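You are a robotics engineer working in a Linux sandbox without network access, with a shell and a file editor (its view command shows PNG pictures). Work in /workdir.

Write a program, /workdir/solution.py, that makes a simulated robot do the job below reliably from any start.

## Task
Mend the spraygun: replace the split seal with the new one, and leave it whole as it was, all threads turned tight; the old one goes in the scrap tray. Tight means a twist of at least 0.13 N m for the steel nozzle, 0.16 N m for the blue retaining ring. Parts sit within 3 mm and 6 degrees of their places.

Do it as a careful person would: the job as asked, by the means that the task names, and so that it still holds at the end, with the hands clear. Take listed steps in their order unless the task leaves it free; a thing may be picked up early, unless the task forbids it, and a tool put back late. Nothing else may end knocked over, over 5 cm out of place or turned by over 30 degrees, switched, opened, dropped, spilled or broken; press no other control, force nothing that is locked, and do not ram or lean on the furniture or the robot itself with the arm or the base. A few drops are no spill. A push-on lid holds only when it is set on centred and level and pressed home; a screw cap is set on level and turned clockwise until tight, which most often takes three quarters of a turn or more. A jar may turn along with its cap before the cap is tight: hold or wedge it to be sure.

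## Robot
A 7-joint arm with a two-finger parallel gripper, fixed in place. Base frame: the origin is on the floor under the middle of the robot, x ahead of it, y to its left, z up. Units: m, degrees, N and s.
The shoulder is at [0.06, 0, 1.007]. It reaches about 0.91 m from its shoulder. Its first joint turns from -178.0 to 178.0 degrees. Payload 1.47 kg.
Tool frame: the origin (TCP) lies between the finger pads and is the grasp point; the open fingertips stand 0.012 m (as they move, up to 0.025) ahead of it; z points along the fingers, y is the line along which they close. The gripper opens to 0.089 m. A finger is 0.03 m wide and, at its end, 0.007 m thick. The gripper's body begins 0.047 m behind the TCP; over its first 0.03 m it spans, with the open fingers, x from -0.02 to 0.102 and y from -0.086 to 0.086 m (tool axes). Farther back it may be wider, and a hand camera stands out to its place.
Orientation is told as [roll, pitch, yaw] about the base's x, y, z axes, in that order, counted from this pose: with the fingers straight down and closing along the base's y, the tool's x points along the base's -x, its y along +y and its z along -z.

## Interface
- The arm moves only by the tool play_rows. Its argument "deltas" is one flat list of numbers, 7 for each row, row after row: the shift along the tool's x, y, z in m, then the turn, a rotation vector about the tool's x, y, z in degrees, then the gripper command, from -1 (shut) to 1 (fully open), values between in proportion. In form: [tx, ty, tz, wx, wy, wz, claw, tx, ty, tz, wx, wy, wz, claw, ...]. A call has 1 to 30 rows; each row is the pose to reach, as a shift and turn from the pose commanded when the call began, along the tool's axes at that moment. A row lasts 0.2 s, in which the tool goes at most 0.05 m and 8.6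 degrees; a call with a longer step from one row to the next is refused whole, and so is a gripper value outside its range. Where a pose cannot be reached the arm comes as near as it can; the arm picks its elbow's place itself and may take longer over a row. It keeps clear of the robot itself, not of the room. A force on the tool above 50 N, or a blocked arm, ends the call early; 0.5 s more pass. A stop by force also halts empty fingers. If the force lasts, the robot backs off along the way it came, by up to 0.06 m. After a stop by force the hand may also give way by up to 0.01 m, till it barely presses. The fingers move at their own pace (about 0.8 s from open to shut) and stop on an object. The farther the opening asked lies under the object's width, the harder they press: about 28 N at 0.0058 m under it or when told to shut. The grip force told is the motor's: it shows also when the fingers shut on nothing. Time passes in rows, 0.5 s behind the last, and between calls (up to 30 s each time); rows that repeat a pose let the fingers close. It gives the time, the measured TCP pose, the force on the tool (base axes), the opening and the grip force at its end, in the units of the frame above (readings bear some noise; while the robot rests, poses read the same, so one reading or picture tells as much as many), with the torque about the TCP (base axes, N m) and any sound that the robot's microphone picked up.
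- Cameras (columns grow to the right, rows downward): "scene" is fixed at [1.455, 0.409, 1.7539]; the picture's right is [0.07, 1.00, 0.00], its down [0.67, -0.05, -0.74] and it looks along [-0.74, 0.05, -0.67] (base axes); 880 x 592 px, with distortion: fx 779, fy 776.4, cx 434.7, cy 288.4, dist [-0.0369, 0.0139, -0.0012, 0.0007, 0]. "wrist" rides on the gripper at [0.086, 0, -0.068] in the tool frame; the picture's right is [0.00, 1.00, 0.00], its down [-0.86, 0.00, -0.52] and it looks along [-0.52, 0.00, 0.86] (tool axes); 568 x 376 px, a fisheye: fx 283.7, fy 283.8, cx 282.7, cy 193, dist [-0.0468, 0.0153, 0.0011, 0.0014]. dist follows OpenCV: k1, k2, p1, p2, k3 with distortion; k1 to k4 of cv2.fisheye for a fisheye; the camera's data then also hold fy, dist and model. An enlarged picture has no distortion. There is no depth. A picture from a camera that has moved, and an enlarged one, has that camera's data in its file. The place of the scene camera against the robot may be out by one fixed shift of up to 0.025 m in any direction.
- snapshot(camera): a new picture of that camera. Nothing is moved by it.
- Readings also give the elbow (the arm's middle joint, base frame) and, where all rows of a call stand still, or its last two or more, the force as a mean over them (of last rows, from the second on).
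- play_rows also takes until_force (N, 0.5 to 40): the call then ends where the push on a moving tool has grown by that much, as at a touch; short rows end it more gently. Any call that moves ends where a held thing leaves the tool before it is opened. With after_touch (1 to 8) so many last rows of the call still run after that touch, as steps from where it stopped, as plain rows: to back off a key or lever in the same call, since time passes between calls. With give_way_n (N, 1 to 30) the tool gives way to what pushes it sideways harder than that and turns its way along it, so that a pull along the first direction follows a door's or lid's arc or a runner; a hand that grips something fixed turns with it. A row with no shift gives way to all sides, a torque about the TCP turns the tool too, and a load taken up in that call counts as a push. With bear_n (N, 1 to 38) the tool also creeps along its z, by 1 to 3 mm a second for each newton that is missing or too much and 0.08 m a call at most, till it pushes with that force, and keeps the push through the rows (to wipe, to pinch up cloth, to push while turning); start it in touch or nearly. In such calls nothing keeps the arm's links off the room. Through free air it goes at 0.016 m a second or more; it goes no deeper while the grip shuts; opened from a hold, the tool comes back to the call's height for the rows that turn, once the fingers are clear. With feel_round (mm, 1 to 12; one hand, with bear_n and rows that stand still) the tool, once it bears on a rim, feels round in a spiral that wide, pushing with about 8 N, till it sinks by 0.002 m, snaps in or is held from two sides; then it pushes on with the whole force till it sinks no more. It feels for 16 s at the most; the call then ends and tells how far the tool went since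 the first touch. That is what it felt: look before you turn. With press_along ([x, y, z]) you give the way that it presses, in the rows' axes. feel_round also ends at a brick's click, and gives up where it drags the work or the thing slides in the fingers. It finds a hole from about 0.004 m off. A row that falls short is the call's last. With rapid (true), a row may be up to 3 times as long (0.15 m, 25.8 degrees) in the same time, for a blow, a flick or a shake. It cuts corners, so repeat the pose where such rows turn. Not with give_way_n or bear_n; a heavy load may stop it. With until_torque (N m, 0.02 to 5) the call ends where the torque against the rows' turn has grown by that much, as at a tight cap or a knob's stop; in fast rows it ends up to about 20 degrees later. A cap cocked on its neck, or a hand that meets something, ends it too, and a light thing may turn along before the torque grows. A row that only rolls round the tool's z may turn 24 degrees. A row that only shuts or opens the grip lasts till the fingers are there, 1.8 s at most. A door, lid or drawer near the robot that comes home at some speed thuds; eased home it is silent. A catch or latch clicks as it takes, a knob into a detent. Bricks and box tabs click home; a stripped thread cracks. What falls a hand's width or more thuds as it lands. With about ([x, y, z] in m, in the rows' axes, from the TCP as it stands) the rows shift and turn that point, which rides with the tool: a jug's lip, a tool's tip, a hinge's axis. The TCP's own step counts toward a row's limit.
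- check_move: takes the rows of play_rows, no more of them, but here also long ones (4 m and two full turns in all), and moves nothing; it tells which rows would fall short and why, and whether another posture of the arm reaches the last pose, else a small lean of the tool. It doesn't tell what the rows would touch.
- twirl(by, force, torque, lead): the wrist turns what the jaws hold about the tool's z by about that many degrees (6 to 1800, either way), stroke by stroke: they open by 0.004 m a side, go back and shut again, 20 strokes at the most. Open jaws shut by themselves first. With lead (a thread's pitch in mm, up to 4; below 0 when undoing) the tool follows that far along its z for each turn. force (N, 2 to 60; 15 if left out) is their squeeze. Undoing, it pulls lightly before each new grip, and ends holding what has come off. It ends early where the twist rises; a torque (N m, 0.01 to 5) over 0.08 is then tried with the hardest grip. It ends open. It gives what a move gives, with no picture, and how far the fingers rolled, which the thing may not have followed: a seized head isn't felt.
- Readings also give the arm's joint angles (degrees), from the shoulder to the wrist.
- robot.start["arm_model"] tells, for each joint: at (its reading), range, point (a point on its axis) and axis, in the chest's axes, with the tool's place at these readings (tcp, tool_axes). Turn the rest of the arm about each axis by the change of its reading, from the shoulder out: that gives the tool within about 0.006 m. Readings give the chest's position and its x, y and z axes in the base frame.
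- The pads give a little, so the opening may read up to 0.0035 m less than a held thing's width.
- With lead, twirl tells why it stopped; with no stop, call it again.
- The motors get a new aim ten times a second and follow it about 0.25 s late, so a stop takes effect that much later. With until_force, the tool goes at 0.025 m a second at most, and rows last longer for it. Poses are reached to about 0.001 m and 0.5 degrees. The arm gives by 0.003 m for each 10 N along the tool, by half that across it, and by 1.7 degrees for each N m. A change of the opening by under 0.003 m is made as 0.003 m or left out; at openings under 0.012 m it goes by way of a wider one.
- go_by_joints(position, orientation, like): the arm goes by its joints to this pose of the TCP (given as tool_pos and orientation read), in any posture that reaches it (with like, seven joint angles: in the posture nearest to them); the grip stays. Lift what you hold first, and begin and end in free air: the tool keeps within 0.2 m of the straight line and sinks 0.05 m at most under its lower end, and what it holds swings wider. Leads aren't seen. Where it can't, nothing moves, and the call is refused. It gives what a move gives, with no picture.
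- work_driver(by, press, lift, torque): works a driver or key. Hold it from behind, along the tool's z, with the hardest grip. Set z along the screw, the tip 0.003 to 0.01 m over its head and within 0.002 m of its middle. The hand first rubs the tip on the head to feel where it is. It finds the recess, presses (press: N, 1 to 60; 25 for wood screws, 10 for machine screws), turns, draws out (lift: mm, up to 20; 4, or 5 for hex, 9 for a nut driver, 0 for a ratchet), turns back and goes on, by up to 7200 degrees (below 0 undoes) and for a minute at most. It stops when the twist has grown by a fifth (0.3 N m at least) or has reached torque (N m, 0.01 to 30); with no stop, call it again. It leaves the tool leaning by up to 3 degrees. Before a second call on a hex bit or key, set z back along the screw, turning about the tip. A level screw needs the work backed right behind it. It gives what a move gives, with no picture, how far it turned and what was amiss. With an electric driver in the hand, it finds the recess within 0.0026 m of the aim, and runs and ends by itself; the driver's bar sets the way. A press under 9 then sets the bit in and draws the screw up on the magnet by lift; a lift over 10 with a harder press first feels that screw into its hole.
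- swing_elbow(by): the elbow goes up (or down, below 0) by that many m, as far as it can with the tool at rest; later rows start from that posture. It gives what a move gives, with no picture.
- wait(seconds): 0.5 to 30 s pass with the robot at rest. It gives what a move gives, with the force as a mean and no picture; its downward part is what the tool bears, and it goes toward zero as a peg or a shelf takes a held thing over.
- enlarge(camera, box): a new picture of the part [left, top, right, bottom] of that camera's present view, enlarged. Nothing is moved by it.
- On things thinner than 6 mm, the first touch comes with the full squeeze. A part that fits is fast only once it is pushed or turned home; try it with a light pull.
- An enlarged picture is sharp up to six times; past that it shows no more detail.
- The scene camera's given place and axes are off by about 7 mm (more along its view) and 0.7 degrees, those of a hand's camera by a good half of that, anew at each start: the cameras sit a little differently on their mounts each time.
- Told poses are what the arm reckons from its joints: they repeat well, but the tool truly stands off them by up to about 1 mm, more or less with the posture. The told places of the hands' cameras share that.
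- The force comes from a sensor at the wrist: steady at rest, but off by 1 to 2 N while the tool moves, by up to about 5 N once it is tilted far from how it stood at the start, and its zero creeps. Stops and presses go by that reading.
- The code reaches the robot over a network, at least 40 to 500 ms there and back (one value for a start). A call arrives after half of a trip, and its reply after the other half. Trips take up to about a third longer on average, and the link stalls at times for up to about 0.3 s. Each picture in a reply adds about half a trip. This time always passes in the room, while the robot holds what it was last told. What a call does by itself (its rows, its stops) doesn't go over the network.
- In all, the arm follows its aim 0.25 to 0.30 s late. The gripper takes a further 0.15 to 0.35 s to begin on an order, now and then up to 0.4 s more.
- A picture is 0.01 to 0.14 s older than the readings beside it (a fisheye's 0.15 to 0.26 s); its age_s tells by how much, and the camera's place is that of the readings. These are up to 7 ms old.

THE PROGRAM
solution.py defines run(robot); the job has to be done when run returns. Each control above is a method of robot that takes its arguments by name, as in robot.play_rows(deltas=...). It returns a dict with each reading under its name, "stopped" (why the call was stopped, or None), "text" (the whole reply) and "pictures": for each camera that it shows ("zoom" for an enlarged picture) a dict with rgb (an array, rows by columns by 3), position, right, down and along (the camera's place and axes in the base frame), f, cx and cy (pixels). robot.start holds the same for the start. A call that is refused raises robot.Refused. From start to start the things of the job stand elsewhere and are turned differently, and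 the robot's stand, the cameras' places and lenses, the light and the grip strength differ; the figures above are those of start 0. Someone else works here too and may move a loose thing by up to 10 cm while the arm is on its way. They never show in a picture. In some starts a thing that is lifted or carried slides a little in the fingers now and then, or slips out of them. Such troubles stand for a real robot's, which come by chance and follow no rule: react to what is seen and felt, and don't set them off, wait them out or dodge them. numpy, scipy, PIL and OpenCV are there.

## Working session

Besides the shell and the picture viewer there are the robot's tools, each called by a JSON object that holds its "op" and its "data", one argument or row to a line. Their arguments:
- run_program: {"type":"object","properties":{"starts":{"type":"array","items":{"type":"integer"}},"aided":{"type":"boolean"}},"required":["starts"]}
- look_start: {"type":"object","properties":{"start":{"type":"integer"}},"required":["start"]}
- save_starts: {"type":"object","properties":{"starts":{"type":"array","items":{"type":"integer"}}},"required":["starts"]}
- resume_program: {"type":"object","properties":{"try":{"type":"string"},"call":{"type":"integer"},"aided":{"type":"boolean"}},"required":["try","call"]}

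Start 0 reads:
clock: 0.0
tool_pos: [0.3684, 0.133, 1.1465]
orientation: [0.0, -0.1, 0.0]
force: [0.0, 0.0, 0.0]
moment: [0.0, 0.0, 0.0]
opening: 0.0888
gripper_force: 0.0
joint angles: [71.1, -32.0, -31.8, 110.9, -16.4, 96.7, -138.6]
elbow: [0.0478, -0.12, 1.2789]
chest position: [0.0, 0.0, 1.007]
chest axes: [[1.0, 0.0002, 0.0], [-0.0002, 1.0, 0.0], [0.0, 0.0, 1.0]]
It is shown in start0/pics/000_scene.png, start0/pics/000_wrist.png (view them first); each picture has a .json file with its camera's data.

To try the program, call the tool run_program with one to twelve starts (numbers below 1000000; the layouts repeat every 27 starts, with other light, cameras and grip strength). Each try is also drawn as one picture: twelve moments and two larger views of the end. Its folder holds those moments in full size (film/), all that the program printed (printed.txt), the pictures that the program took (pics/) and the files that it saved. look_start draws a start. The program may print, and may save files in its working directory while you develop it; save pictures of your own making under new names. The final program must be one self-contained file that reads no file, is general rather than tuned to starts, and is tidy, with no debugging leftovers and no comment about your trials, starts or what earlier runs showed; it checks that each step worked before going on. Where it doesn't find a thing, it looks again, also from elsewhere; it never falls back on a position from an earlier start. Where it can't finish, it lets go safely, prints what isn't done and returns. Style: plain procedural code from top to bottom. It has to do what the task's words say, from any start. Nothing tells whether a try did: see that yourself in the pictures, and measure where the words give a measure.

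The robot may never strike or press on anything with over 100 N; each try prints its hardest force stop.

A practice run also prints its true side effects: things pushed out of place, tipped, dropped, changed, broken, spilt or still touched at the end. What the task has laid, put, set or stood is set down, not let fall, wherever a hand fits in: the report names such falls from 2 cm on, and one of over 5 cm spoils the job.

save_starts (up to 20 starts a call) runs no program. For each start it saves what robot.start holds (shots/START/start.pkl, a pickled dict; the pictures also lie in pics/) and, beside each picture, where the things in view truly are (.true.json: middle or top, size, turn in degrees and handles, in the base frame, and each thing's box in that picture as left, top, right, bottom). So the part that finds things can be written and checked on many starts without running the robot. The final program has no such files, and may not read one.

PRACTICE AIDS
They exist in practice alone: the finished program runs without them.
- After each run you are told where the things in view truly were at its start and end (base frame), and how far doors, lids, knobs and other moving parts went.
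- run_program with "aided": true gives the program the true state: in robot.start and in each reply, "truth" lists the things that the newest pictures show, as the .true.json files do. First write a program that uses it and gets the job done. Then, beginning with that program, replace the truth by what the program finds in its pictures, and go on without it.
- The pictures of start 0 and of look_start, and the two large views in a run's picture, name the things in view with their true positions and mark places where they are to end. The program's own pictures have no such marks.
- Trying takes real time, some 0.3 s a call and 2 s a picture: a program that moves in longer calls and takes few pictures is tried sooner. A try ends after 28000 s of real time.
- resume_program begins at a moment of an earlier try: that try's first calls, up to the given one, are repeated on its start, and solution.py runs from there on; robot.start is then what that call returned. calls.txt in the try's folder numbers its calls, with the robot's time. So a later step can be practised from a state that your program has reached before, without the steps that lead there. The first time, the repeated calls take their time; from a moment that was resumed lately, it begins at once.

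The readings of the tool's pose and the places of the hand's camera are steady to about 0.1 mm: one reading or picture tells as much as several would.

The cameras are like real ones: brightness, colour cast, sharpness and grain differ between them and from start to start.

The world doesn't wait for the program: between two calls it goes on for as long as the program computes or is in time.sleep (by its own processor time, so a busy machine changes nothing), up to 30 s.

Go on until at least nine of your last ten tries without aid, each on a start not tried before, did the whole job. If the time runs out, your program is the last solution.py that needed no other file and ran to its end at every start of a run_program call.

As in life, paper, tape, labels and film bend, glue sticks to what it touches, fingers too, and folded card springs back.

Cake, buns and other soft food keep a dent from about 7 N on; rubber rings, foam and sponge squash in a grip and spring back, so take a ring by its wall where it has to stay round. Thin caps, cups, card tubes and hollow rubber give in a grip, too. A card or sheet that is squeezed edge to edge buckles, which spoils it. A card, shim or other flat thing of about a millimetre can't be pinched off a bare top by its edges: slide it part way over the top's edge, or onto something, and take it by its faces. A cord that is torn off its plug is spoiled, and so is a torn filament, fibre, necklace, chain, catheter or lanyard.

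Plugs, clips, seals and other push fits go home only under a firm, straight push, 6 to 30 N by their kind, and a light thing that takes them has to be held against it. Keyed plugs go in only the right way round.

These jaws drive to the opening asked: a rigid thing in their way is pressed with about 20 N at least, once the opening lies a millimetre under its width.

```bash
cd /workdir; ls -laR . | head -50; cat start0/pics/*.json; nproc; free -g; python3 -c "import cv2, numpy, scipy; print(cv2.__version__, numpy.__version__, scipy.__version__)"
```

```text
.:
total 16
drwxr-xr-x  4 agent agent 4096 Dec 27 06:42 .
drwxr-xr-x 22 root  root  4096 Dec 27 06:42 ..
drwxr-xr-x  2 agent agent 4096 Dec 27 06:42 pics
drwxr-xr-x  3 agent agent 4096 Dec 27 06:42 start0

./pics:
total 8
drwxr-xr-x 2 agent agent 4096 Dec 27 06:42 .
drwxr-xr-x 4 agent agent 4096 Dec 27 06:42 ..

./start0:
total 12
drwxr-xr-x 3 agent agent 4096 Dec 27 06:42 .
drwxr-xr-x 4 agent agent 4096 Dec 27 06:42 ..
drwxr-xr-x 2 agent agent 4096 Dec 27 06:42 pics

./start0/pics:
total 948
drwxr-xr-x 2 agent agent   4096 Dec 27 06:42 .
drwxr-xr-x 3 agent agent   4096 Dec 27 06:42 ..
-rw-r--r-- 1 agent agent    272 Jan  1  1970 000_scene.json
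-rw-r--r-- 1 agent agent 632234 Jan  1  1970 000_scene.png
-rw-r--r-- 1 agent agent    273 Jan  1  1970 000_wrist.json
-rw-r--r-- 1 agent agent 316130 Jan  1  1970 000_wrist.png
{"position": [1.455, 0.409, 1.7539], "right": [0.07, 0.9975, 0.0], "down": [0.6702, -0.0471, -0.7407], "along": [-0.7388, 0.0519, -0.6719], "f": 779.0, "cx": 434.7, "cy": 288.4, "fy": 776.4, "dist": [-0.0369, 0.0139, -0.0012, 0.0007, 0], "model": "radial", "age_s": 0.088}{"position": [0.2824, 0.1332, 1.2144], "right": [-0.0003, 1.0, -0.0004], "down": [0.8557, 0.0004, 0.5175], "along": [0.5175, -0.0002, -0.8557], "f": 283.7, "cx": 282.7, "cy": 193.0, "fy": 283.8, "dist": [-0.0468, 0.0153, 0.0011, 0.0014], "model": "fisheye", "age_s": 0.233}2
               total        used        free      shared  buff/cache   available
Mem:               3           0           3           0           0           3
Swap:              0           0           0
4.12.0 2.3.5 1.16.1
```

View /workdir/start0/pics/000_scene.png

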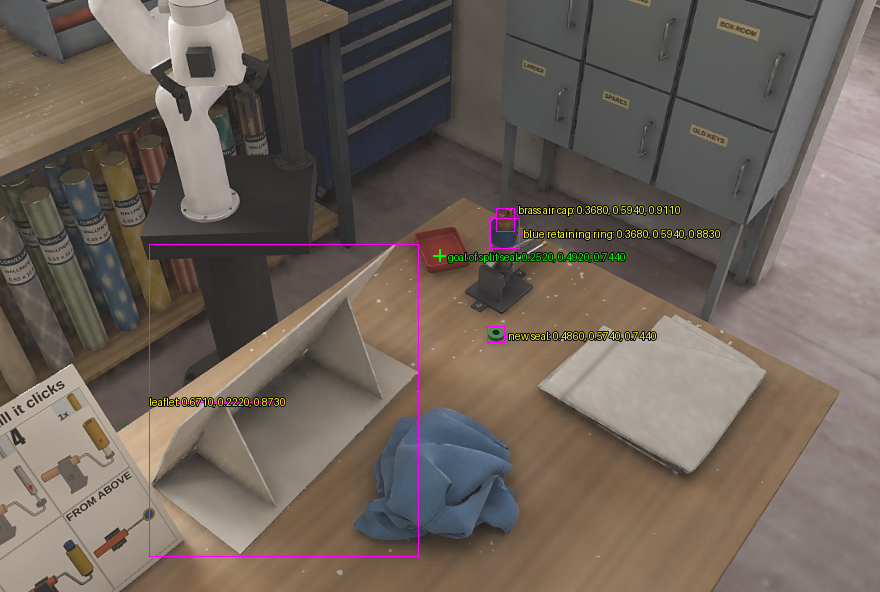

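View /workdir/start0/pics/000_wrist.png

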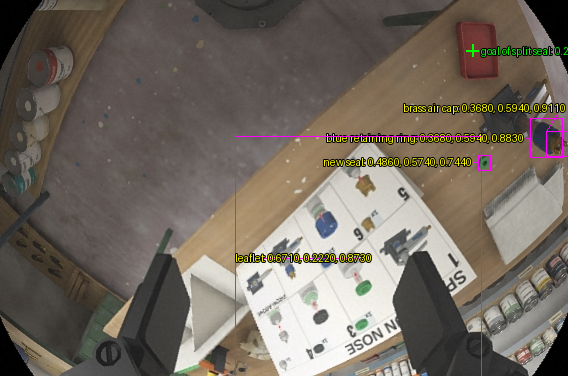

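{"op": "save_starts", "data": {
  "starts": [0,1,2,3,4,5,6,7,8,9,10,11,12,13,14,15,16,17,18,19]
}}

```text
shots/0: start.pkl, pics/000_scene.true.json, pics/000_wrist.true.json
shots/1: start.pkl, pics/000_scene.true.json, pics/000_wrist.true.json
shots/2: start.pkl, pics/000_scene.true.json, pics/000_wrist.true.json
shots/3: start.pkl, pics/000_scene.true.json, pics/000_wrist.true.json
shots/4: start.pkl, pics/000_scene.true.json, pics/000_wrist.true.json
shots/5: start.pkl, pics/000_scene.true.json, pics/000_wrist.true.json
shots/6: start.pkl, pics/000_scene.true.json, pics/000_wrist.true.json
shots/7: start.pkl, pics/000_scene.true.json, pics/000_wrist.true.json
shots/8: start.pkl, pics/000_scene.true.json, pics/000_wrist.true.json
shots/9: start.pkl, pics/000_scene.true.json, pics/000_wrist.true.json
shots/10: start.pkl, pics/000_scene.true.json, pics/000_wrist.true.json
shots/11: start.pkl, pics/000_scene.true.json, pics/000_wrist.true.json
shots/12: start.pkl, pics/000_scene.true.json, pics/000_wrist.true.json
shots/13: start.pkl, pics/000_scene.true.json, pics/000_wrist.true.json
shots/14: start.pkl, pics/000_scene.true.json, pics/000_wrist.true.json
shots/15: start.pkl, pics/000_scene.true.json, pics/000_wrist.true.json
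shots/16: start.pkl, pics/000_scene.true.json, pics/000_wrist.true.json
shots/17: start.pkl, pics/000_scene.true.json, pics/000_wrist.true.json
shots/18: start.pkl, pics/000_scene.true.json, pics/000_wrist.true.json
shots/19: start.pkl, pics/000_scene.true.json, pics/000_wrist.true.json
```

{"op": "save_starts", "data": {
  "starts": [20,21,22,23,24,25,26]
}}

```text
shots/20: start.pkl, pics/000_scene.true.json, pics/000_wrist.true.json
shots/21: start.pkl, pics/000_scene.true.json, pics/000_wrist.true.json
shots/22: start.pkl, pics/000_scene.true.json, pics/000_wrist.true.json
shots/23: start.pkl, pics/000_scene.true.json, pics/000_wrist.true.json
shots/24: start.pkl, pics/000_scene.true.json, pics/000_wrist.true.json
shots/25: start.pkl, pics/000_scene.true.json, pics/000_wrist.true.json
shots/26: start.pkl, pics/000_scene.true.json, pics/000_wrist.true.json
```

```bash
cd /workdir; ls -R shots/0; cat shots/0/pics/*.true.json; echo; python3 -c "
import pickle
s=pickle.load(open('shots/0/start.pkl','rb'))
for k,v in s.items():
    if k=='pictures':
        for c,p in v.items():
            print(c,{kk:(vv if kk!='rgb' else vv.shape) for kk,vv in p.items()})
    else: print(k,':',v)
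"
python3 -c "
import json
for i in range(27):
    for c in ['scene']:
        t=json.load(open(f'shots/{i}/pics/000_{c}.true.json'))
        print(i,t)
"; pip list 2>/dev/null
```

```text
shots/0:
pics
start.pkl

shots/0/pics:
000_scene.json
000_scene.png
000_scene.true.json
000_wrist.json
000_wrist.png
000_wrist.true.json
{"time_s": 0.0, "things": [{"name": "new seal", "centre": [0.486, 0.574, 0.744], "size": [0.03, 0.03, 0.008], "yaw": -114.0, "tilt": 0, "foot_top_z": [0.74, 0.748], "box": [487, 326, 504, 342]}, {"name": "brass air cap", "centre": [0.368, 0.594, 0.911], "size": [0.038, 0.038, 0.036], "yaw": -45.0, "tilt": 0, "foot_top_z": [0.893, 0.929], "box": [496, 208, 514, 231]}, {"name": "blue retaining ring", "centre": [0.368, 0.594, 0.883], "size": [0.049, 0.049, 0.033], "yaw": -45.0, "tilt": 0, "foot_top_z": [0.867, 0.9], "box": [490, 218, 519, 248]}, {"name": "scrap tray", "top": [0.252, 0.492, 0.744], "size": [0.08, 0.1], "yaw": -77.0}, {"name": "leaflet", "centre": [0.671, 0.222, 0.873], "size": [0.42, 0.193, 0.265], "yaw": -39.0, "tilt": 0, "foot_top_z": [0.74, 1.005], "box": [149, 244, 418, 556]}]}{"time_s": 0.0, "things": [{"name": "new seal", "centre": [0.486, 0.574, 0.744], "size": [0.03, 0.03, 0.008], "yaw": -114.0, "tilt": 0, "foot_top_z": [0.74, 0.748], "box": [478, 155, 490, 170]}, {"name": "brass air cap", "centre": [0.368, 0.594, 0.911], "size": [0.038, 0.038, 0.036], "yaw": -45.0, "tilt": 0, "foot_top_z": [0.893, 0.929], "box": [546, 131, 568, 156]}, {"name": "blue retaining ring", "centre": [0.368, 0.594, 0.883], "size": [0.049, 0.049, 0.033], "yaw": -45.0, "tilt": 0, "foot_top_z": [0.867, 0.9], "box": [530, 118, 562, 157]}, {"name": "scrap tray", "top": [0.252, 0.492, 0.744], "size": [0.08, 0.1], "yaw": -77.0}, {"name": "leaflet", "centre": [0.671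, 0.222, 0.873], "size": [0.42, 0.193, 0.265], "yaw": -39.0, "tilt": 0, "foot_top_z": [0.74, 1.005], "box": [235, 136, 481, 385]}]}
stopped : None
text : clock: 0.0
tool_pos: [0.3684, 0.133, 1.1465]
orientation: [0.0, -0.1, 0.0]
force: [0.0, 0.0, 0.0]
moment: [0.0, 0.0, 0.0]
opening: 0.0888
gripper_force: 0.0
joint angles: [71.1, -32.0, -31.8, 110.9, -16.4, 96.7, -138.6]
elbow: [0.0478, -0.12, 1.2789]
chest position: [0.0, 0.0, 1.007]
chest axes: [[1.0, 0.0002, 0.0], [-0.0002, 1.0, 0.0], [0.0, 0.0, 1.0]]
clock : 0.0
tool_pos : [0.3684, 0.133, 1.1465]
orientation : [0.0, -0.1, 0.0]
force : [0.0, 0.0, 0.0]
moment : [0.0, 0.0, 0.0]
opening : 0.0888
gripper_force : 0.0
joint angles : [71.1, -32.0, -31.8, 110.9, -16.4, 96.7, -138.6]
elbow : [0.0478, -0.12, 1.2789]
chest position : [0.0, 0.0, 1.007]
chest axes : [[1.0, 0.0002, 0.0], [-0.0002, 1.0, 0.0], [0.0, 0.0, 1.0]]
scene {'position': array([1.455 , 0.409 , 1.7539]), 'right': array([0.07  , 0.9975, 0.    ]), 'down': array([ 0.6702, -0.0471, -0.7407]), 'along': array([-0.7388,  0.0519, -0.6719]), 'f': 779.0, 'cx': 434.7, 'cy': 288.4, 'fy': 776.4, 'dist': array([-0.0369,  0.0139, -0.0012,  0.0007,  0.    ]), 'model': 'radial', 'age_s': 0.088, 'rgb': (592, 880, 3)}
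wrist {'position': array([0.2824, 0.1332, 1.2144]), 'right': array([-3.e-04,  1.e+00, -4.e-04]), 'down': array([8.557e-01, 4.000e-04, 5.175e-01]), 'along': array([ 5.175e-01, -2.000e-04, -8.557e-01]), 'f': 283.7, 'cx': 282.7, 'cy': 193.0, 'fy': 283.8, 'dist': array([-0.0468,  0.0153,  0.0011,  0.0014]), 'model': 'fisheye', 'age_s': 0.233, 'rgb': (376, 568, 3)}
arm_model : {'at': [71.14, -32.01, -31.85, 110.93, -16.37, 96.69, -138.64], 'range': [[-175.0, 175.0], [-116.0, 118.0], [-175.0, 175.0], [-3.0, 181.0], [-175.0, 175.0], [-95.0, 178.0], [-175.0, 175.0]], 'point': [[0.06, 0.0, 0.0], [0.06, 0.0, 0.0], [0.0098, -0.147, 0.2484], [0.0482, -0.1202, 0.2721], [0.3113, 0.0825, 0.3862], [0.3113, 0.0825, 0.3862], [0.3684, 0.1328, 0.2893]], 'axis': [[0.0, 0.0, 1.0], [-0.9463, 0.3232, 0.0], [-0.1713, -0.5016, 0.8479], [-0.6592, 0.698, 0.2797], [0.7451, 0.6565, 0.1177], [-0.6611, 0.7503, -0.0002], [0.001, 0.0006, -1.0]], 'slides': [False, False, False, False, False, False, False], 'tcp': [0.3686, 0.1329, 0.1395], 'tool_axes': [[-1.0, -0.0003, -0.001], [-0.0003, 1.0, 0.0006], [0.001, 0.0006, -1.0]]}
0 {'time_s': 0.0, 'things': [{'name': 'new seal', 'centre': [0.486, 0.574, 0.744], 'size': [0.03, 0.03, 0.008], 'yaw': -114.0, 'tilt': 0, 'foot_top_z': [0.74, 0.748], 'box': [487, 326, 504, 342]}, {'name': 'brass air cap', 'centre': [0.368, 0.594, 0.911], 'size': [0.038, 0.038, 0.036], 'yaw': -45.0, 'tilt': 0, 'foot_top_z': [0.893, 0.929], 'box': [496, 208, 514, 231]}, {'name': 'blue retaining ring', 'centre': [0.368, 0.594, 0.883], 'size': [0.049, 0.049, 0.033], 'yaw': -45.0, 'tilt': 0, 'foot_top_z': [0.867, 0.9], 'box': [490, 218, 519, 248]}, {'name': 'scrap tray', 'top': [0.252, 0.492, 0.744], 'size': [0.08, 0.1], 'yaw': -77.0}, {'name': 'leaflet', 'centre': [0.671, 0.222, 0.873], 'size':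 [0.42, 0.193, 0.265], 'yaw': -39.0, 'tilt': 0, 'foot_top_z': [0.74, 1.005], 'box': [149, 244, 418, 556]}]}
1 {'time_s': 0.0, 'things': [{'name': 'new seal', 'centre': [0.661, 0.111, 0.744], 'size': [0.03, 0.03, 0.008], 'yaw': -27.0, 'tilt': 0, 'foot_top_z': [0.74, 0.748], 'box': [480, 363, 499, 379]}, {'name': 'brass air cap', 'centre': [0.58, 0.21, 0.911], 'size': [0.038, 0.038, 0.036], 'yaw': -90.0, 'tilt': 0, 'foot_top_z': [0.893, 0.929], 'box': [477, 233, 497, 256]}, {'name': 'blue retaining ring', 'centre': [0.58, 0.21, 0.883], 'size': [0.049, 0.049, 0.033], 'yaw': -90.0, 'tilt': 0, 'foot_top_z': [0.867, 0.9], 'box': [472, 246, 502, 276]}, {'name': 'scrap tray', 'top': [0.441, 0.174, 0.744], 'size': [0.08, 0.1], 'yaw': -77.0}, {'name': 'leaflet', 'centre': [0.523, -0.214, 0.873], 'size': [0.42, 0.193, 0.265], 'yaw': -88.0, 'tilt': 0, 'foot_top_z': [0.74, 1.005], 'box': [101, 238, 424, 599]}]}
2 {'time_s': 0.0, 'things': [{'name': 'new seal', 'centre': [0.216, 0.512, 0.744], 'size': [0.03, 0.03, 0.008], 'yaw': 83.0, 'tilt': 0, 'foot_top_z': [0.74, 0.748], 'box': [390, 310, 406, 323]}, {'name': 'brass air cap', 'centre': [0.262, 0.629, 0.911], 'size': [0.038, 0.038, 0.036], 'yaw': -45.0, 'tilt': 0, 'foot_top_z': [0.893, 0.929], 'box': [456, 229, 474, 250]}, {'name': 'blue retaining ring', 'centre': [0.262, 0.629, 0.883], 'size': [0.049, 0.049, 0.033], 'yaw': -45.0, 'tilt': 0, 'foot_top_z': [0.867, 0.9], 'box': [451, 241, 478, 269]}, {'name': 'scrap tray', 'top': [0.381, 0.555, 0.744], 'size': [0.08, 0.1], 'yaw': -46.0}]}
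3 {'time_s': 0.0, 'things': [{'name': 'new seal', 'centre': [0.046, 0.44, 0.744], 'size': [0.03, 0.03, 0.008], 'yaw': 45.0, 'tilt': 0, 'foot_top_z': [0.74, 0.748], 'box': [360, 488, 386, 512]}, {'name': 'brass air cap', 'centre': [0.226, 0.523, 0.911], 'size': [0.038, 0.038, 0.036], 'yaw': -45.0, 'tilt': 0, 'foot_top_z': [0.893, 0.929], 'box': [299, 286, 326, 315]}, {'name': 'blue retaining ring', 'centre': [0.226, 0.523, 0.883], 'size': [0.049, 0.049, 0.033], 'yaw': -45.0, 'tilt': 0, 'foot_top_z': [0.867, 0.9], 'box': [293, 302, 334, 342]}, {'name': 'scrap tray', 'top': [0.269, 0.345, 0.744], 'size': [0.08, 0.1], 'yaw': -47.0}, {'name': 'leaflet', 'centre': [0.524, 0.169, 0.873], 'size': [0.42, 0.193, 0.265], 'yaw': -46.0, 'tilt': 0, 'foot_top_z': [0.74, 1.005], 'box': [423, 139, 655, 376]}, {'name': 'blue shorts', 'centre': [0.66, 0.37, 0.773], 'corners': [[0.722, 0.256, 0.741], [0.744, 0.471, 0.742], [0.595, 0.492, 0.742], [0.533, 0.325, 0.748]], 'top_z': 0.863, 'own_corners': [[0.701, 0.4, 0.741], [0.605, 0.481, 0.742], [0.535, 0.407, 0.741], [0.589, 0.314, 0.741]], 'lies_open': 0.18, 'neck': [0.589, 0.4, 0.741], 'box': [368, 212, 472, 310]}, {'name': 'scrap tray', 'centre': [0.269, 0.345, 0.751], 'size': [0.09, 0.11, 0.022], 'yaw': -47.0, 'tilt': 0, 'foot_top_z': [0.74, 0.762], 'box': [404, 357, 497, 419]}]}
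4 {'time_s': 0.0, 'things': [{'name': 'new seal', 'centre': [0.115, 0.422, 0.744], 'size': [0.03, 0.03, 0.008], 'yaw': -46.0, 'tilt': 0, 'foot_top_z': [0.74, 0.748], 'box': [409, 256, 422, 266]}, {'name': 'brass air cap', 'centre': [0.262, 0.488, 0.911], 'size': [0.038, 0.038, 0.036], 'yaw': -45.0, 'tilt': 0, 'foot_top_z': [0.893, 0.929], 'box': [454, 212, 471, 232]}, {'name': 'blue retaining ring', 'centre': [0.262, 0.488, 0.883], 'size': [0.049, 0.049, 0.033], 'yaw': -45.0, 'tilt': 0, 'foot_top_z': [0.867, 0.9], 'box': [449, 224, 475, 249]}, {'name': 'scrap tray', 'top': [0.204, 0.359, 0.744], 'size': [0.08, 0.1], 'yaw': 49.0}, {'name': 'scrap tray', 'centre': [0.204, 0.359, 0.751], 'size': [0.09, 0.11, 0.022], 'yaw': 49.0, 'tilt': 0, 'foot_top_z': [0.74, 0.762], 'box': [363, 263, 424, 305]}]}
5 {'time_s': 0.0, 'things': [{'name': 'new seal', 'centre': [0.268, 0.457, 0.744], 'size': [0.03, 0.03, 0.008], 'yaw': 42.0, 'tilt': 0, 'foot_top_z': [0.74, 0.748], 'box': [344, 309, 360, 321]}, {'name': 'brass air cap', 'centre': [0.368, 0.523, 0.911], 'size': [0.038, 0.038, 0.036], 'yaw': -45.0, 'tilt': 0, 'foot_top_z': [0.893, 0.929], 'box': [391, 213, 409, 234]}, {'name': 'blue retaining ring', 'centre': [0.368, 0.523, 0.883], 'size': [0.049, 0.049, 0.033], 'yaw': -45.0, 'tilt': 0, 'foot_top_z': [0.867, 0.9], 'box': [387, 223, 414, 250]}, {'name': 'scrap tray', 'top': [0.39, 0.367, 0.744], 'size': [0.08, 0.1], 'yaw': -69.0}]}
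6 {'time_s': 0.0, 'things': [{'name': 'new seal', 'centre': [0.063, 0.56, 0.744], 'size': [0.03, 0.03, 0.008], 'yaw': 91.0, 'tilt': 0, 'foot_top_z': [0.74, 0.748], 'box': [404, 264, 419, 276]}, {'name': 'brass air cap', 'centre': [0.191, 0.629, 0.911], 'size': [0.038, 0.038, 0.036], 'yaw': -45.0, 'tilt': 0, 'foot_top_z': [0.893, 0.929], 'box': [459, 211, 477, 232]}, {'name': 'blue retaining ring', 'centre': [0.191, 0.629, 0.883], 'size': [0.049, 0.049, 0.033], 'yaw': -45.0, 'tilt': 0, 'foot_top_z': [0.867, 0.9], 'box': [454, 223, 482, 250]}, {'name': 'scrap tray', 'top': [0.254, 0.469, 0.744], 'size': [0.08, 0.1], 'yaw': -40.0}]}
7 {'time_s': 0.0, 'things': [{'name': 'new seal', 'centre': [0.188, 0.568, 0.744], 'size': [0.03, 0.03, 0.008], 'yaw': 147.0, 'tilt': 0, 'foot_top_z': [0.74, 0.748], 'box': [527, 446, 552, 471]}, {'name': 'brass air cap', 'centre': [0.297, 0.523, 0.911], 'size': [0.038, 0.038, 0.036], 'yaw': -45.0, 'tilt': 0, 'foot_top_z': [0.893, 0.929], 'box': [435, 320, 464, 357]}, {'name': 'steel nozzle', 'centre': [0.297, 0.523, 0.905], 'size': [0.023, 0.023, 0.024], 'yaw': -45.0, 'tilt': 0, 'foot_top_z': [0.893, 0.916], 'box': [446, 333, 452, 338]}, {'name': 'blue retaining ring', 'centre': [0.297, 0.523, 0.883], 'size': [0.049, 0.049, 0.033], 'yaw': -45.0, 'tilt': 0, 'foot_top_z': [0.867, 0.9], 'box': [427, 333, 472, 381]}, {'name': 'scrap tray', 'top': [0.292, 0.338, 0.744], 'size': [0.08, 0.1], 'yaw': -23.0}]}
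8 {'time_s': 0.0, 'things': [{'name': 'new seal', 'centre': [0.068, 0.671, 0.744], 'size': [0.03, 0.03, 0.008], 'yaw': 32.0, 'tilt': 0, 'foot_top_z': [0.74, 0.748]}, {'name': 'brass air cap', 'centre': [0.191, 0.629, 0.911], 'size': [0.038, 0.038, 0.036], 'yaw': -45.0, 'tilt': 0, 'foot_top_z': [0.893, 0.929], 'box': [466, 237, 481, 255]}, {'name': 'blue retaining ring', 'centre': [0.191, 0.629, 0.883], 'size': [0.049, 0.049, 0.033], 'yaw': -45.0, 'tilt': 0, 'foot_top_z': [0.867, 0.9], 'box': [462, 244, 485, 268]}, {'name': 'scrap tray', 'top': [0.106, 0.519, 0.744], 'size': [0.08, 0.1], 'yaw': -29.0}, {'name': 'leaflet', 'centre': [0.347, 0.3, 0.873], 'size': [0.42, 0.193, 0.265], 'yaw': -49.0, 'tilt': 0, 'foot_top_z': [0.74, 1.005], 'box': [236, 245, 431, 458]}]}
9 {'time_s': 0.0, 'things': [{'name': 'new seal', 'centre': [0.141, 0.49, 0.744], 'size': [0.03, 0.03, 0.008], 'yaw': 11.0, 'tilt': 0, 'foot_top_z': [0.74, 0.748], 'box': [573, 395, 592, 412]}, {'name': 'brass air cap', 'centre': [0.262, 0.488, 0.911], 'size': [0.038, 0.038, 0.036], 'yaw': -45.0, 'tilt': 0, 'foot_top_z': [0.893, 0.929], 'box': [503, 318, 526, 345]}, {'name': 'steel nozzle', 'centre': [0.262, 0.488, 0.905], 'size': [0.023, 0.023, 0.024], 'yaw': -45.0, 'tilt': 0, 'foot_top_z': [0.893, 0.916]}, {'name': 'blue retaining ring', 'centre': [0.262, 0.488, 0.883], 'size': [0.049, 0.049, 0.033], 'yaw': -45.0, 'tilt': 0, 'foot_top_z': [0.867, 0.9], 'box': [497, 326, 530, 364]}, {'name': 'scrap tray', 'top': [0.277, 0.321, 0.744], 'size': [0.08, 0.1], 'yaw': -34.0}, {'name': 'scrap tray', 'centre': [0.277, 0.321, 0.751], 'size': [0.09, 0.11, 0.022], 'yaw': -34.0, 'tilt': 0, 'foot_top_z': [0.74, 0.762], 'box': [461, 289, 535, 349]}, {'name': 'leaflet', 'centre': [0.548, 0.113, 0.873], 'size': [0.42, 0.193,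 0.265], 'yaw': -42.0, 'tilt': 0, 'foot_top_z': [0.74, 1.005], 'box': [252, 94, 470, 322]}]}
10 {'time_s': 0.0, 'things': [{'name': 'new seal', 'centre': [0.673, 0.247, 0.744], 'size': [0.03, 0.03, 0.008], 'yaw': -161.0, 'tilt': 0, 'foot_top_z': [0.74, 0.748], 'box': [530, 324, 547, 338]}, {'name': 'brass air cap', 'centre': [0.58, 0.16, 0.911], 'size': [0.038, 0.038, 0.036], 'yaw': -90.0, 'tilt': 0, 'foot_top_z': [0.893, 0.929], 'box': [463, 241, 483, 264]}, {'name': 'blue retaining ring', 'centre': [0.58, 0.16, 0.883], 'size': [0.049, 0.049, 0.033], 'yaw': -90.0, 'tilt': 0, 'foot_top_z': [0.867, 0.9], 'box': [457, 253, 487, 282]}, {'name': 'scrap tray', 'top': [0.457, 0.033, 0.744], 'size': [0.08, 0.1], 'yaw': -56.0}]}
11 {'time_s': 0.0, 'things': [{'name': 'new seal', 'centre': [0.045, 0.459, 0.744], 'size': [0.03, 0.03, 0.008], 'yaw': 122.0, 'tilt': 0, 'foot_top_z': [0.74, 0.748], 'box': [256, 283, 273, 298]}, {'name': 'brass air cap', 'centre': [0.262, 0.488, 0.911], 'size': [0.038, 0.038, 0.036], 'yaw': -45.0, 'tilt': 0, 'foot_top_z': [0.893, 0.929], 'box': [364, 190, 383, 213]}, {'name': 'steel nozzle', 'centre': [0.262, 0.488, 0.905], 'size': [0.023, 0.023, 0.024], 'yaw': -45.0, 'tilt': 0, 'foot_top_z': [0.893, 0.916]}, {'name': 'blue retaining ring', 'centre': [0.262, 0.488, 0.883], 'size': [0.049, 0.049, 0.033], 'yaw': -45.0, 'tilt': 0, 'foot_top_z': [0.867, 0.9], 'box': [359, 200, 389, 230]}, {'name': 'scrap tray', 'top': [0.186, 0.323, 0.744], 'size': [0.08, 0.1], 'yaw': -55.0}, {'name': 'scrap tray', 'centre': [0.186, 0.323, 0.751], 'size': [0.09, 0.11, 0.022], 'yaw': -55.0, 'tilt': 0, 'foot_top_z': [0.74, 0.762], 'box': [298, 305, 377, 370]}]}
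12 {'time_s': 0.0, 'things': [{'name': 'new seal', 'centre': [0.52, 0.246, 0.744], 'size': [0.03, 0.03, 0.008], 'yaw': -42.0, 'tilt': 0, 'foot_top_z': [0.74, 0.748], 'box': [473, 309, 489, 323]}, {'name': 'brass air cap', 'centre': [0.537, 0.156, 0.911], 'size': [0.038, 0.038, 0.036], 'yaw': 45.0, 'tilt': 0, 'foot_top_z': [0.893, 0.929], 'box': [448, 206, 467, 229]}, {'name': 'blue retaining ring', 'centre': [0.537, 0.156, 0.883], 'size': [0.049, 0.049, 0.033], 'yaw': 45.0, 'tilt': 0, 'foot_top_z': [0.867, 0.9], 'box': [444, 217, 472, 246]}, {'name': 'scrap tray', 'top': [0.663, 0.097, 0.744], 'size': [0.08, 0.1], 'yaw': 41.0}, {'name': 'folded white shorts', 'centre': [0.295, 0.402, 0.764], 'size': [0.317, 0.278, 0.016], 'yaw': -134.0, 'tilt': 0, 'foot_top_z': [0.756, 0.772], 'box': [524, 281, 725, 437]}, {'name': 'folded white shorts', 'centre': [0.28, 0.397, 0.748], 'size': [0.317, 0.278, 0.016], 'yaw': -136.0, 'tilt': 0, 'foot_top_z': [0.737, 0.758], 'box': [520, 305, 675, 439]}]}
13 {'time_s': 0.0, 'things': [{'name': 'new seal', 'centre': [0.072, 0.54, 0.744], 'size': [0.03, 0.03, 0.008], 'yaw': -148.0, 'tilt': 0, 'foot_top_z': [0.74, 0.748], 'box': [253, 292, 269, 305]}, {'name': 'brass air cap', 'centre': [0.262, 0.559, 0.911], 'size': [0.038, 0.038, 0.036], 'yaw': -45.0, 'tilt': 0, 'foot_top_z': [0.893, 0.929], 'box': [341, 206, 359, 227]}, {'name': 'blue retaining ring', 'centre': [0.262, 0.559, 0.883], 'size': [0.049, 0.049, 0.033], 'yaw': -45.0, 'tilt': 0, 'foot_top_z': [0.867, 0.9], 'box': [337, 217, 365, 244]}, {'name': 'scrap tray', 'top': [0.328, 0.425, 0.744], 'size': [0.08, 0.1], 'yaw': -70.0}, {'name': 'leaflet', 'centre': [0.555, 0.171, 0.873], 'size': [0.42, 0.193, 0.265], 'yaw': -50.0, 'tilt': 0, 'foot_top_z': [0.74, 1.005], 'box': [406, 226, 740, 564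]}]}
14 {'time_s': 0.0, 'things': [{'name': 'new seal', 'centre': [0.187, 0.446, 0.744], 'size': [0.03, 0.03, 0.008], 'yaw': 145.0, 'tilt': 0, 'foot_top_z': [0.74, 0.748], 'box': [351, 261, 365, 273]}, {'name': 'brass air cap', 'centre': [0.262, 0.629, 0.911], 'size': [0.038, 0.038, 0.036], 'yaw': -45.0, 'tilt': 0, 'foot_top_z': [0.893, 0.929], 'box': [442, 193, 459, 214]}, {'name': 'blue retaining ring', 'centre': [0.262, 0.629, 0.883], 'size': [0.049, 0.049, 0.033], 'yaw': -45.0, 'tilt': 0, 'foot_top_z': [0.867, 0.9], 'box': [437, 203, 463, 230]}, {'name': 'scrap tray', 'top': [0.29, 0.48, 0.744], 'size': [0.08, 0.1], 'yaw': -41.0}]}
15 {'time_s': 0.0, 'things': [{'name': 'new seal', 'centre': [0.555, 0.079, 0.744], 'size': [0.03, 0.03, 0.008], 'yaw': -12.0, 'tilt': 0, 'foot_top_z': [0.74, 0.748], 'box': [585, 394, 604, 414]}, {'name': 'brass air cap', 'centre': [0.58, -0.04, 0.911], 'size': [0.038, 0.038, 0.036], 'yaw': -90.0, 'tilt': 0, 'foot_top_z': [0.893, 0.929], 'box': [498, 291, 527, 324]}, {'name': 'steel nozzle', 'centre': [0.58, -0.04, 0.905], 'size': [0.023, 0.023, 0.024], 'yaw': -90.0, 'tilt': 0, 'foot_top_z': [0.893, 0.916], 'box': [509, 302, 517, 308]}, {'name': 'blue retaining ring', 'centre': [0.58, -0.04, 0.883], 'size': [0.049, 0.049, 0.033], 'yaw': -90.0, 'tilt': 0, 'foot_top_z': [0.867, 0.9], 'box': [490, 297, 534, 344]}, {'name': 'scrap tray', 'top': [0.622, -0.197, 0.744], 'size': [0.08, 0.1], 'yaw': -76.0}]}
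16 {'time_s': 0.0, 'things': [{'name': 'new seal', 'centre': [0.499, 0.36, 0.744], 'size': [0.03, 0.03, 0.008], 'yaw': -62.0, 'tilt': 0, 'foot_top_z': [0.74, 0.748], 'box': [519, 288, 534, 299]}, {'name': 'brass air cap', 'centre': [0.58, 0.241, 0.911], 'size': [0.038, 0.038, 0.036], 'yaw': -45.0, 'tilt': 0, 'foot_top_z': [0.893, 0.929], 'box': [473, 242, 490, 262]}, {'name': 'blue retaining ring', 'centre': [0.58, 0.241, 0.883], 'size': [0.049, 0.049, 0.033], 'yaw': -45.0, 'tilt': 0, 'foot_top_z': [0.867, 0.9], 'box': [468, 252, 494, 279]}, {'name': 'scrap tray', 'top': [0.659, 0.122, 0.744], 'size': [0.08, 0.1], 'yaw': -80.0}]}
17 {'time_s': 0.0, 'things': [{'name': 'new seal', 'centre': [0.213, 0.486, 0.744], 'size': [0.03, 0.03, 0.008], 'yaw': -31.0, 'tilt': 0, 'foot_top_z': [0.74, 0.748], 'box': [354, 305, 370, 318]}, {'name': 'brass air cap', 'centre': [0.226, 0.594, 0.911], 'size': [0.038, 0.038, 0.036], 'yaw': -45.0, 'tilt': 0, 'foot_top_z': [0.893, 0.929], 'box': [352, 200, 369, 220]}, {'name': 'blue retaining ring', 'centre': [0.226, 0.594, 0.883], 'size': [0.049, 0.049, 0.033], 'yaw': -45.0, 'tilt': 0, 'foot_top_z': [0.867, 0.9], 'box': [348, 208, 375, 236]}, {'name': 'scrap tray', 'top': [0.341, 0.465, 0.744], 'size': [0.08, 0.1], 'yaw': -52.0}]}
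18 {'time_s': 0.0, 'things': [{'name': 'new seal', 'centre': [0.105, 0.568, 0.744], 'size': [0.03, 0.03, 0.008], 'yaw': -14.0, 'tilt': 0, 'foot_top_z': [0.74, 0.748], 'box': [430, 242, 443, 253]}, {'name': 'brass air cap', 'centre': [0.226, 0.594, 0.911], 'size': [0.038, 0.038, 0.036], 'yaw': -45.0, 'tilt': 0, 'foot_top_z': [0.893, 0.929], 'box': [460, 198, 476, 218]}, {'name': 'steel nozzle', 'centre': [0.226, 0.594, 0.905], 'size': [0.023, 0.023, 0.024], 'yaw': -45.0, 'tilt': 0, 'foot_top_z': [0.893, 0.916]}, {'name': 'blue retaining ring', 'centre': [0.226, 0.594, 0.883], 'size': [0.049, 0.049, 0.033], 'yaw': -45.0, 'tilt': 0, 'foot_top_z': [0.867, 0.9], 'box': [454, 209, 480, 235]}, {'name': 'scrap tray', 'top': [0.328, 0.505, 0.744], 'size': [0.08, 0.1], 'yaw': -38.0}, {'name': 'leaflet', 'centre': [0.517, 0.218, 0.873], 'size': [0.42, 0.193, 0.265], 'yaw': -43.0, 'tilt': 0, 'foot_top_z': [0.74, 1.005], 'box': [157, 230, 418, 569]}]}
19 {'time_s': 0.0, 'things': [{'name': 'new seal', 'centre': [0.56, 0.195, 0.744], 'size': [0.03, 0.03, 0.008], 'yaw': -161.0, 'tilt': 0, 'foot_top_z': [0.74, 0.748], 'box': [414, 308, 435, 328]}, {'name': 'brass air cap', 'centre': [0.63, 0.31, 0.911], 'size': [0.038, 0.038, 0.036], 'yaw': -90.0, 'tilt': 0, 'foot_top_z': [0.893, 0.929], 'box': [310, 248, 337, 281]}, {'name': 'blue retaining ring', 'centre': [0.63, 0.31, 0.883], 'size': [0.049, 0.049, 0.033], 'yaw': -90.0, 'tilt': 0, 'foot_top_z': [0.867, 0.9], 'box': [305, 259, 346, 301]}, {'name': 'scrap tray', 'top': [0.497, 0.396, 0.744], 'size': [0.08, 0.1], 'yaw': -59.0}, {'name': 'leaflet', 'centre': [0.548, -0.084, 0.873], 'size': [0.42, 0.193, 0.265], 'yaw': -105.0, 'tilt': 0, 'foot_top_z': [0.74, 1.005], 'box': [401, 30, 663, 316]}]}
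20 {'time_s': 0.0, 'things': [{'name': 'new seal', 'centre': [0.456, 0.517, 0.744], 'size': [0.03, 0.03, 0.008], 'yaw': 96.0, 'tilt': 0, 'foot_top_z': [0.74, 0.748], 'box': [383, 303, 396, 315]}, {'name': 'brass air cap', 'centre': [0.368, 0.594, 0.911], 'size': [0.038, 0.038, 0.036], 'yaw': -45.0, 'tilt': 0, 'foot_top_z': [0.893, 0.929], 'box': [344, 283, 360, 303]}, {'name': 'blue retaining ring', 'centre': [0.368, 0.594, 0.883], 'size': [0.049, 0.049, 0.033], 'yaw': -45.0, 'tilt': 0, 'foot_top_z': [0.867, 0.9], 'box': [341, 289, 365, 315]}, {'name': 'scrap tray', 'top': [0.264, 0.482, 0.744], 'size': [0.08, 0.1], 'yaw': 10.0}, {'name': 'leaflet', 'centre': [0.655, 0.228, 0.873], 'size': [0.42, 0.193, 0.265], 'yaw': -50.0, 'tilt': 0, 'foot_top_z': [0.74, 1.005], 'box': [413, 129, 580, 305]}, {'name': 'scrap tray', 'centre': [0.264, 0.482, 0.751], 'size': [0.09, 0.11, 0.022], 'yaw': 10.0, 'tilt': 0, 'foot_top_z': [0.74, 0.762], 'box': [383, 350, 441, 397]}]}
21 {'time_s': 0.0, 'things': [{'name': 'new seal', 'centre': [0.152, 0.553, 0.744], 'size': [0.03, 0.03, 0.008], 'yaw': 114.0, 'tilt': 0, 'foot_top_z': [0.74, 0.748], 'box': [321, 444, 341, 463]}, {'name': 'brass air cap', 'centre': [0.297, 0.523, 0.911], 'size': [0.038, 0.038, 0.036], 'yaw': -45.0, 'tilt': 0, 'foot_top_z': [0.893, 0.929], 'box': [324, 296, 346, 323]}, {'name': 'blue retaining ring', 'centre': [0.297, 0.523, 0.883], 'size': [0.049, 0.049, 0.033], 'yaw': -45.0, 'tilt': 0, 'foot_top_z': [0.867, 0.9], 'box': [319, 307, 353, 342]}, {'name': 'scrap tray', 'top': [0.195, 0.417, 0.744], 'size': [0.08, 0.1], 'yaw': -57.0}, {'name': 'leaflet', 'centre': [0.547, 0.188, 0.873], 'size': [0.42, 0.193, 0.265], 'yaw': -55.0, 'tilt': 0, 'foot_top_z': [0.74, 1.005], 'box': [391, 102, 605, 346]}]}
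22 {'time_s': 0.0, 'things': [{'name': 'new seal', 'centre': [0.191, 0.554, 0.744], 'size': [0.03, 0.03, 0.008], 'yaw': 91.0, 'tilt': 0, 'foot_top_z': [0.74, 0.748], 'box': [448, 252, 462, 263]}, {'name': 'brass air cap', 'centre': [0.297, 0.594, 0.911], 'size': [0.038, 0.038, 0.036], 'yaw': -45.0, 'tilt': 0, 'foot_top_z': [0.893, 0.929], 'box': [482, 208, 499, 230]}, {'name': 'blue retaining ring', 'centre': [0.297, 0.594, 0.883], 'size': [0.049, 0.049, 0.033], 'yaw': -45.0, 'tilt': 0, 'foot_top_z': [0.867, 0.9], 'box': [477, 218, 502, 246]}, {'name': 'scrap tray', 'top': [0.288, 0.45, 0.744], 'size': [0.08, 0.1], 'yaw': -76.0}]}
23 {'time_s': 0.0, 'things': [{'name': 'new seal', 'centre': [0.207, 0.524, 0.744], 'size': [0.03, 0.03, 0.008], 'yaw': -4.0, 'tilt': 0, 'foot_top_z': [0.74, 0.748], 'box': [508, 390, 523, 405]}, {'name': 'brass air cap', 'centre': [0.332, 0.488, 0.911], 'size': [0.038, 0.038, 0.036], 'yaw': -45.0, 'tilt': 0, 'foot_top_z': [0.893, 0.929], 'box': [456, 315, 473, 336]}, {'name': 'blue retaining ring', 'centre': [0.332, 0.488, 0.883], 'size': [0.049, 0.049, 0.033], 'yaw': -45.0, 'tilt': 0, 'foot_top_z': [0.867, 0.9], 'box': [452, 321, 476, 348]}, {'name': 'scrap tray', 'top': [0.313, 0.303, 0.744], 'size': [0.08, 0.1], 'yaw': -70.0}, {'name': 'scrap tray', 'centre': [0.313, 0.303, 0.751], 'size': [0.09, 0.11, 0.022], 'yaw': -70.0, 'tilt': 0, 'foot_top_z': [0.74, 0.762], 'box': [461, 286, 514, 325]}]}
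24 {'time_s': 0.0, 'things': [{'name': 'new seal', 'centre': [0.177, 0.419, 0.744], 'size': [0.03, 0.03, 0.008], 'yaw': 119.0, 'tilt': 0, 'foot_top_z': [0.74, 0.748], 'box': [430, 275, 444, 287]}, {'name': 'brass air cap', 'centre': [0.262, 0.488, 0.911], 'size': [0.038, 0.038, 0.036], 'yaw': -45.0, 'tilt': 0, 'foot_top_z': [0.893, 0.929], 'box': [468, 242, 485, 263]}, {'name': 'blue retaining ring', 'centre': [0.262, 0.488, 0.883], 'size': [0.049, 0.049, 0.033], 'yaw': -45.0, 'tilt': 0, 'foot_top_z': [0.867, 0.9], 'box': [463, 250, 489, 277]}, {'name': 'scrap tray', 'top': [0.226, 0.306, 0.744], 'size': [0.08, 0.1], 'yaw': -56.0}]}
25 {'time_s': 0.0, 'things': [{'name': 'new seal', 'centre': [0.22, 0.336, 0.744], 'size': [0.03, 0.03, 0.008], 'yaw': -35.0, 'tilt': 0, 'foot_top_z': [0.74, 0.748], 'box': [380, 299, 394, 311]}, {'name': 'brass air cap', 'centre': [0.297, 0.453, 0.911], 'size': [0.038, 0.038, 0.036], 'yaw': -45.0, 'tilt': 0, 'foot_top_z': [0.893, 0.929], 'box': [446, 230, 464, 253]}, {'name': 'blue retaining ring', 'centre': [0.297, 0.453, 0.883], 'size': [0.049, 0.049, 0.033], 'yaw': -45.0, 'tilt': 0, 'foot_top_z': [0.867, 0.9], 'box': [442, 243, 468, 270]}, {'name': 'scrap tray', 'top': [0.345, 0.313, 0.744], 'size': [0.08, 0.1], 'yaw': -55.0}]}
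26 {'time_s': 0.0, 'things': [{'name': 'new seal', 'centre': [0.189, 0.549, 0.744], 'size': [0.03, 0.03, 0.008], 'yaw': 43.0, 'tilt': 0, 'foot_top_z': [0.74, 0.748], 'box': [484, 288, 498, 299]}, {'name': 'brass air cap', 'centre': [0.27, 0.59, 0.911], 'size': [0.038, 0.038, 0.036], 'yaw': 90.0, 'tilt': 0, 'foot_top_z': [0.893, 0.929], 'box': [444, 220, 460, 240]}, {'name': 'blue retaining ring', 'centre': [0.27, 0.59, 0.883], 'size': [0.049, 0.049, 0.033], 'yaw': 90.0, 'tilt': 0, 'foot_top_z': [0.867, 0.9], 'box': [440, 230, 464, 254]}, {'name': 'scrap tray', 'top': [0.409, 0.578, 0.744], 'size': [0.08, 0.1], 'yaw': -57.0}]}
```

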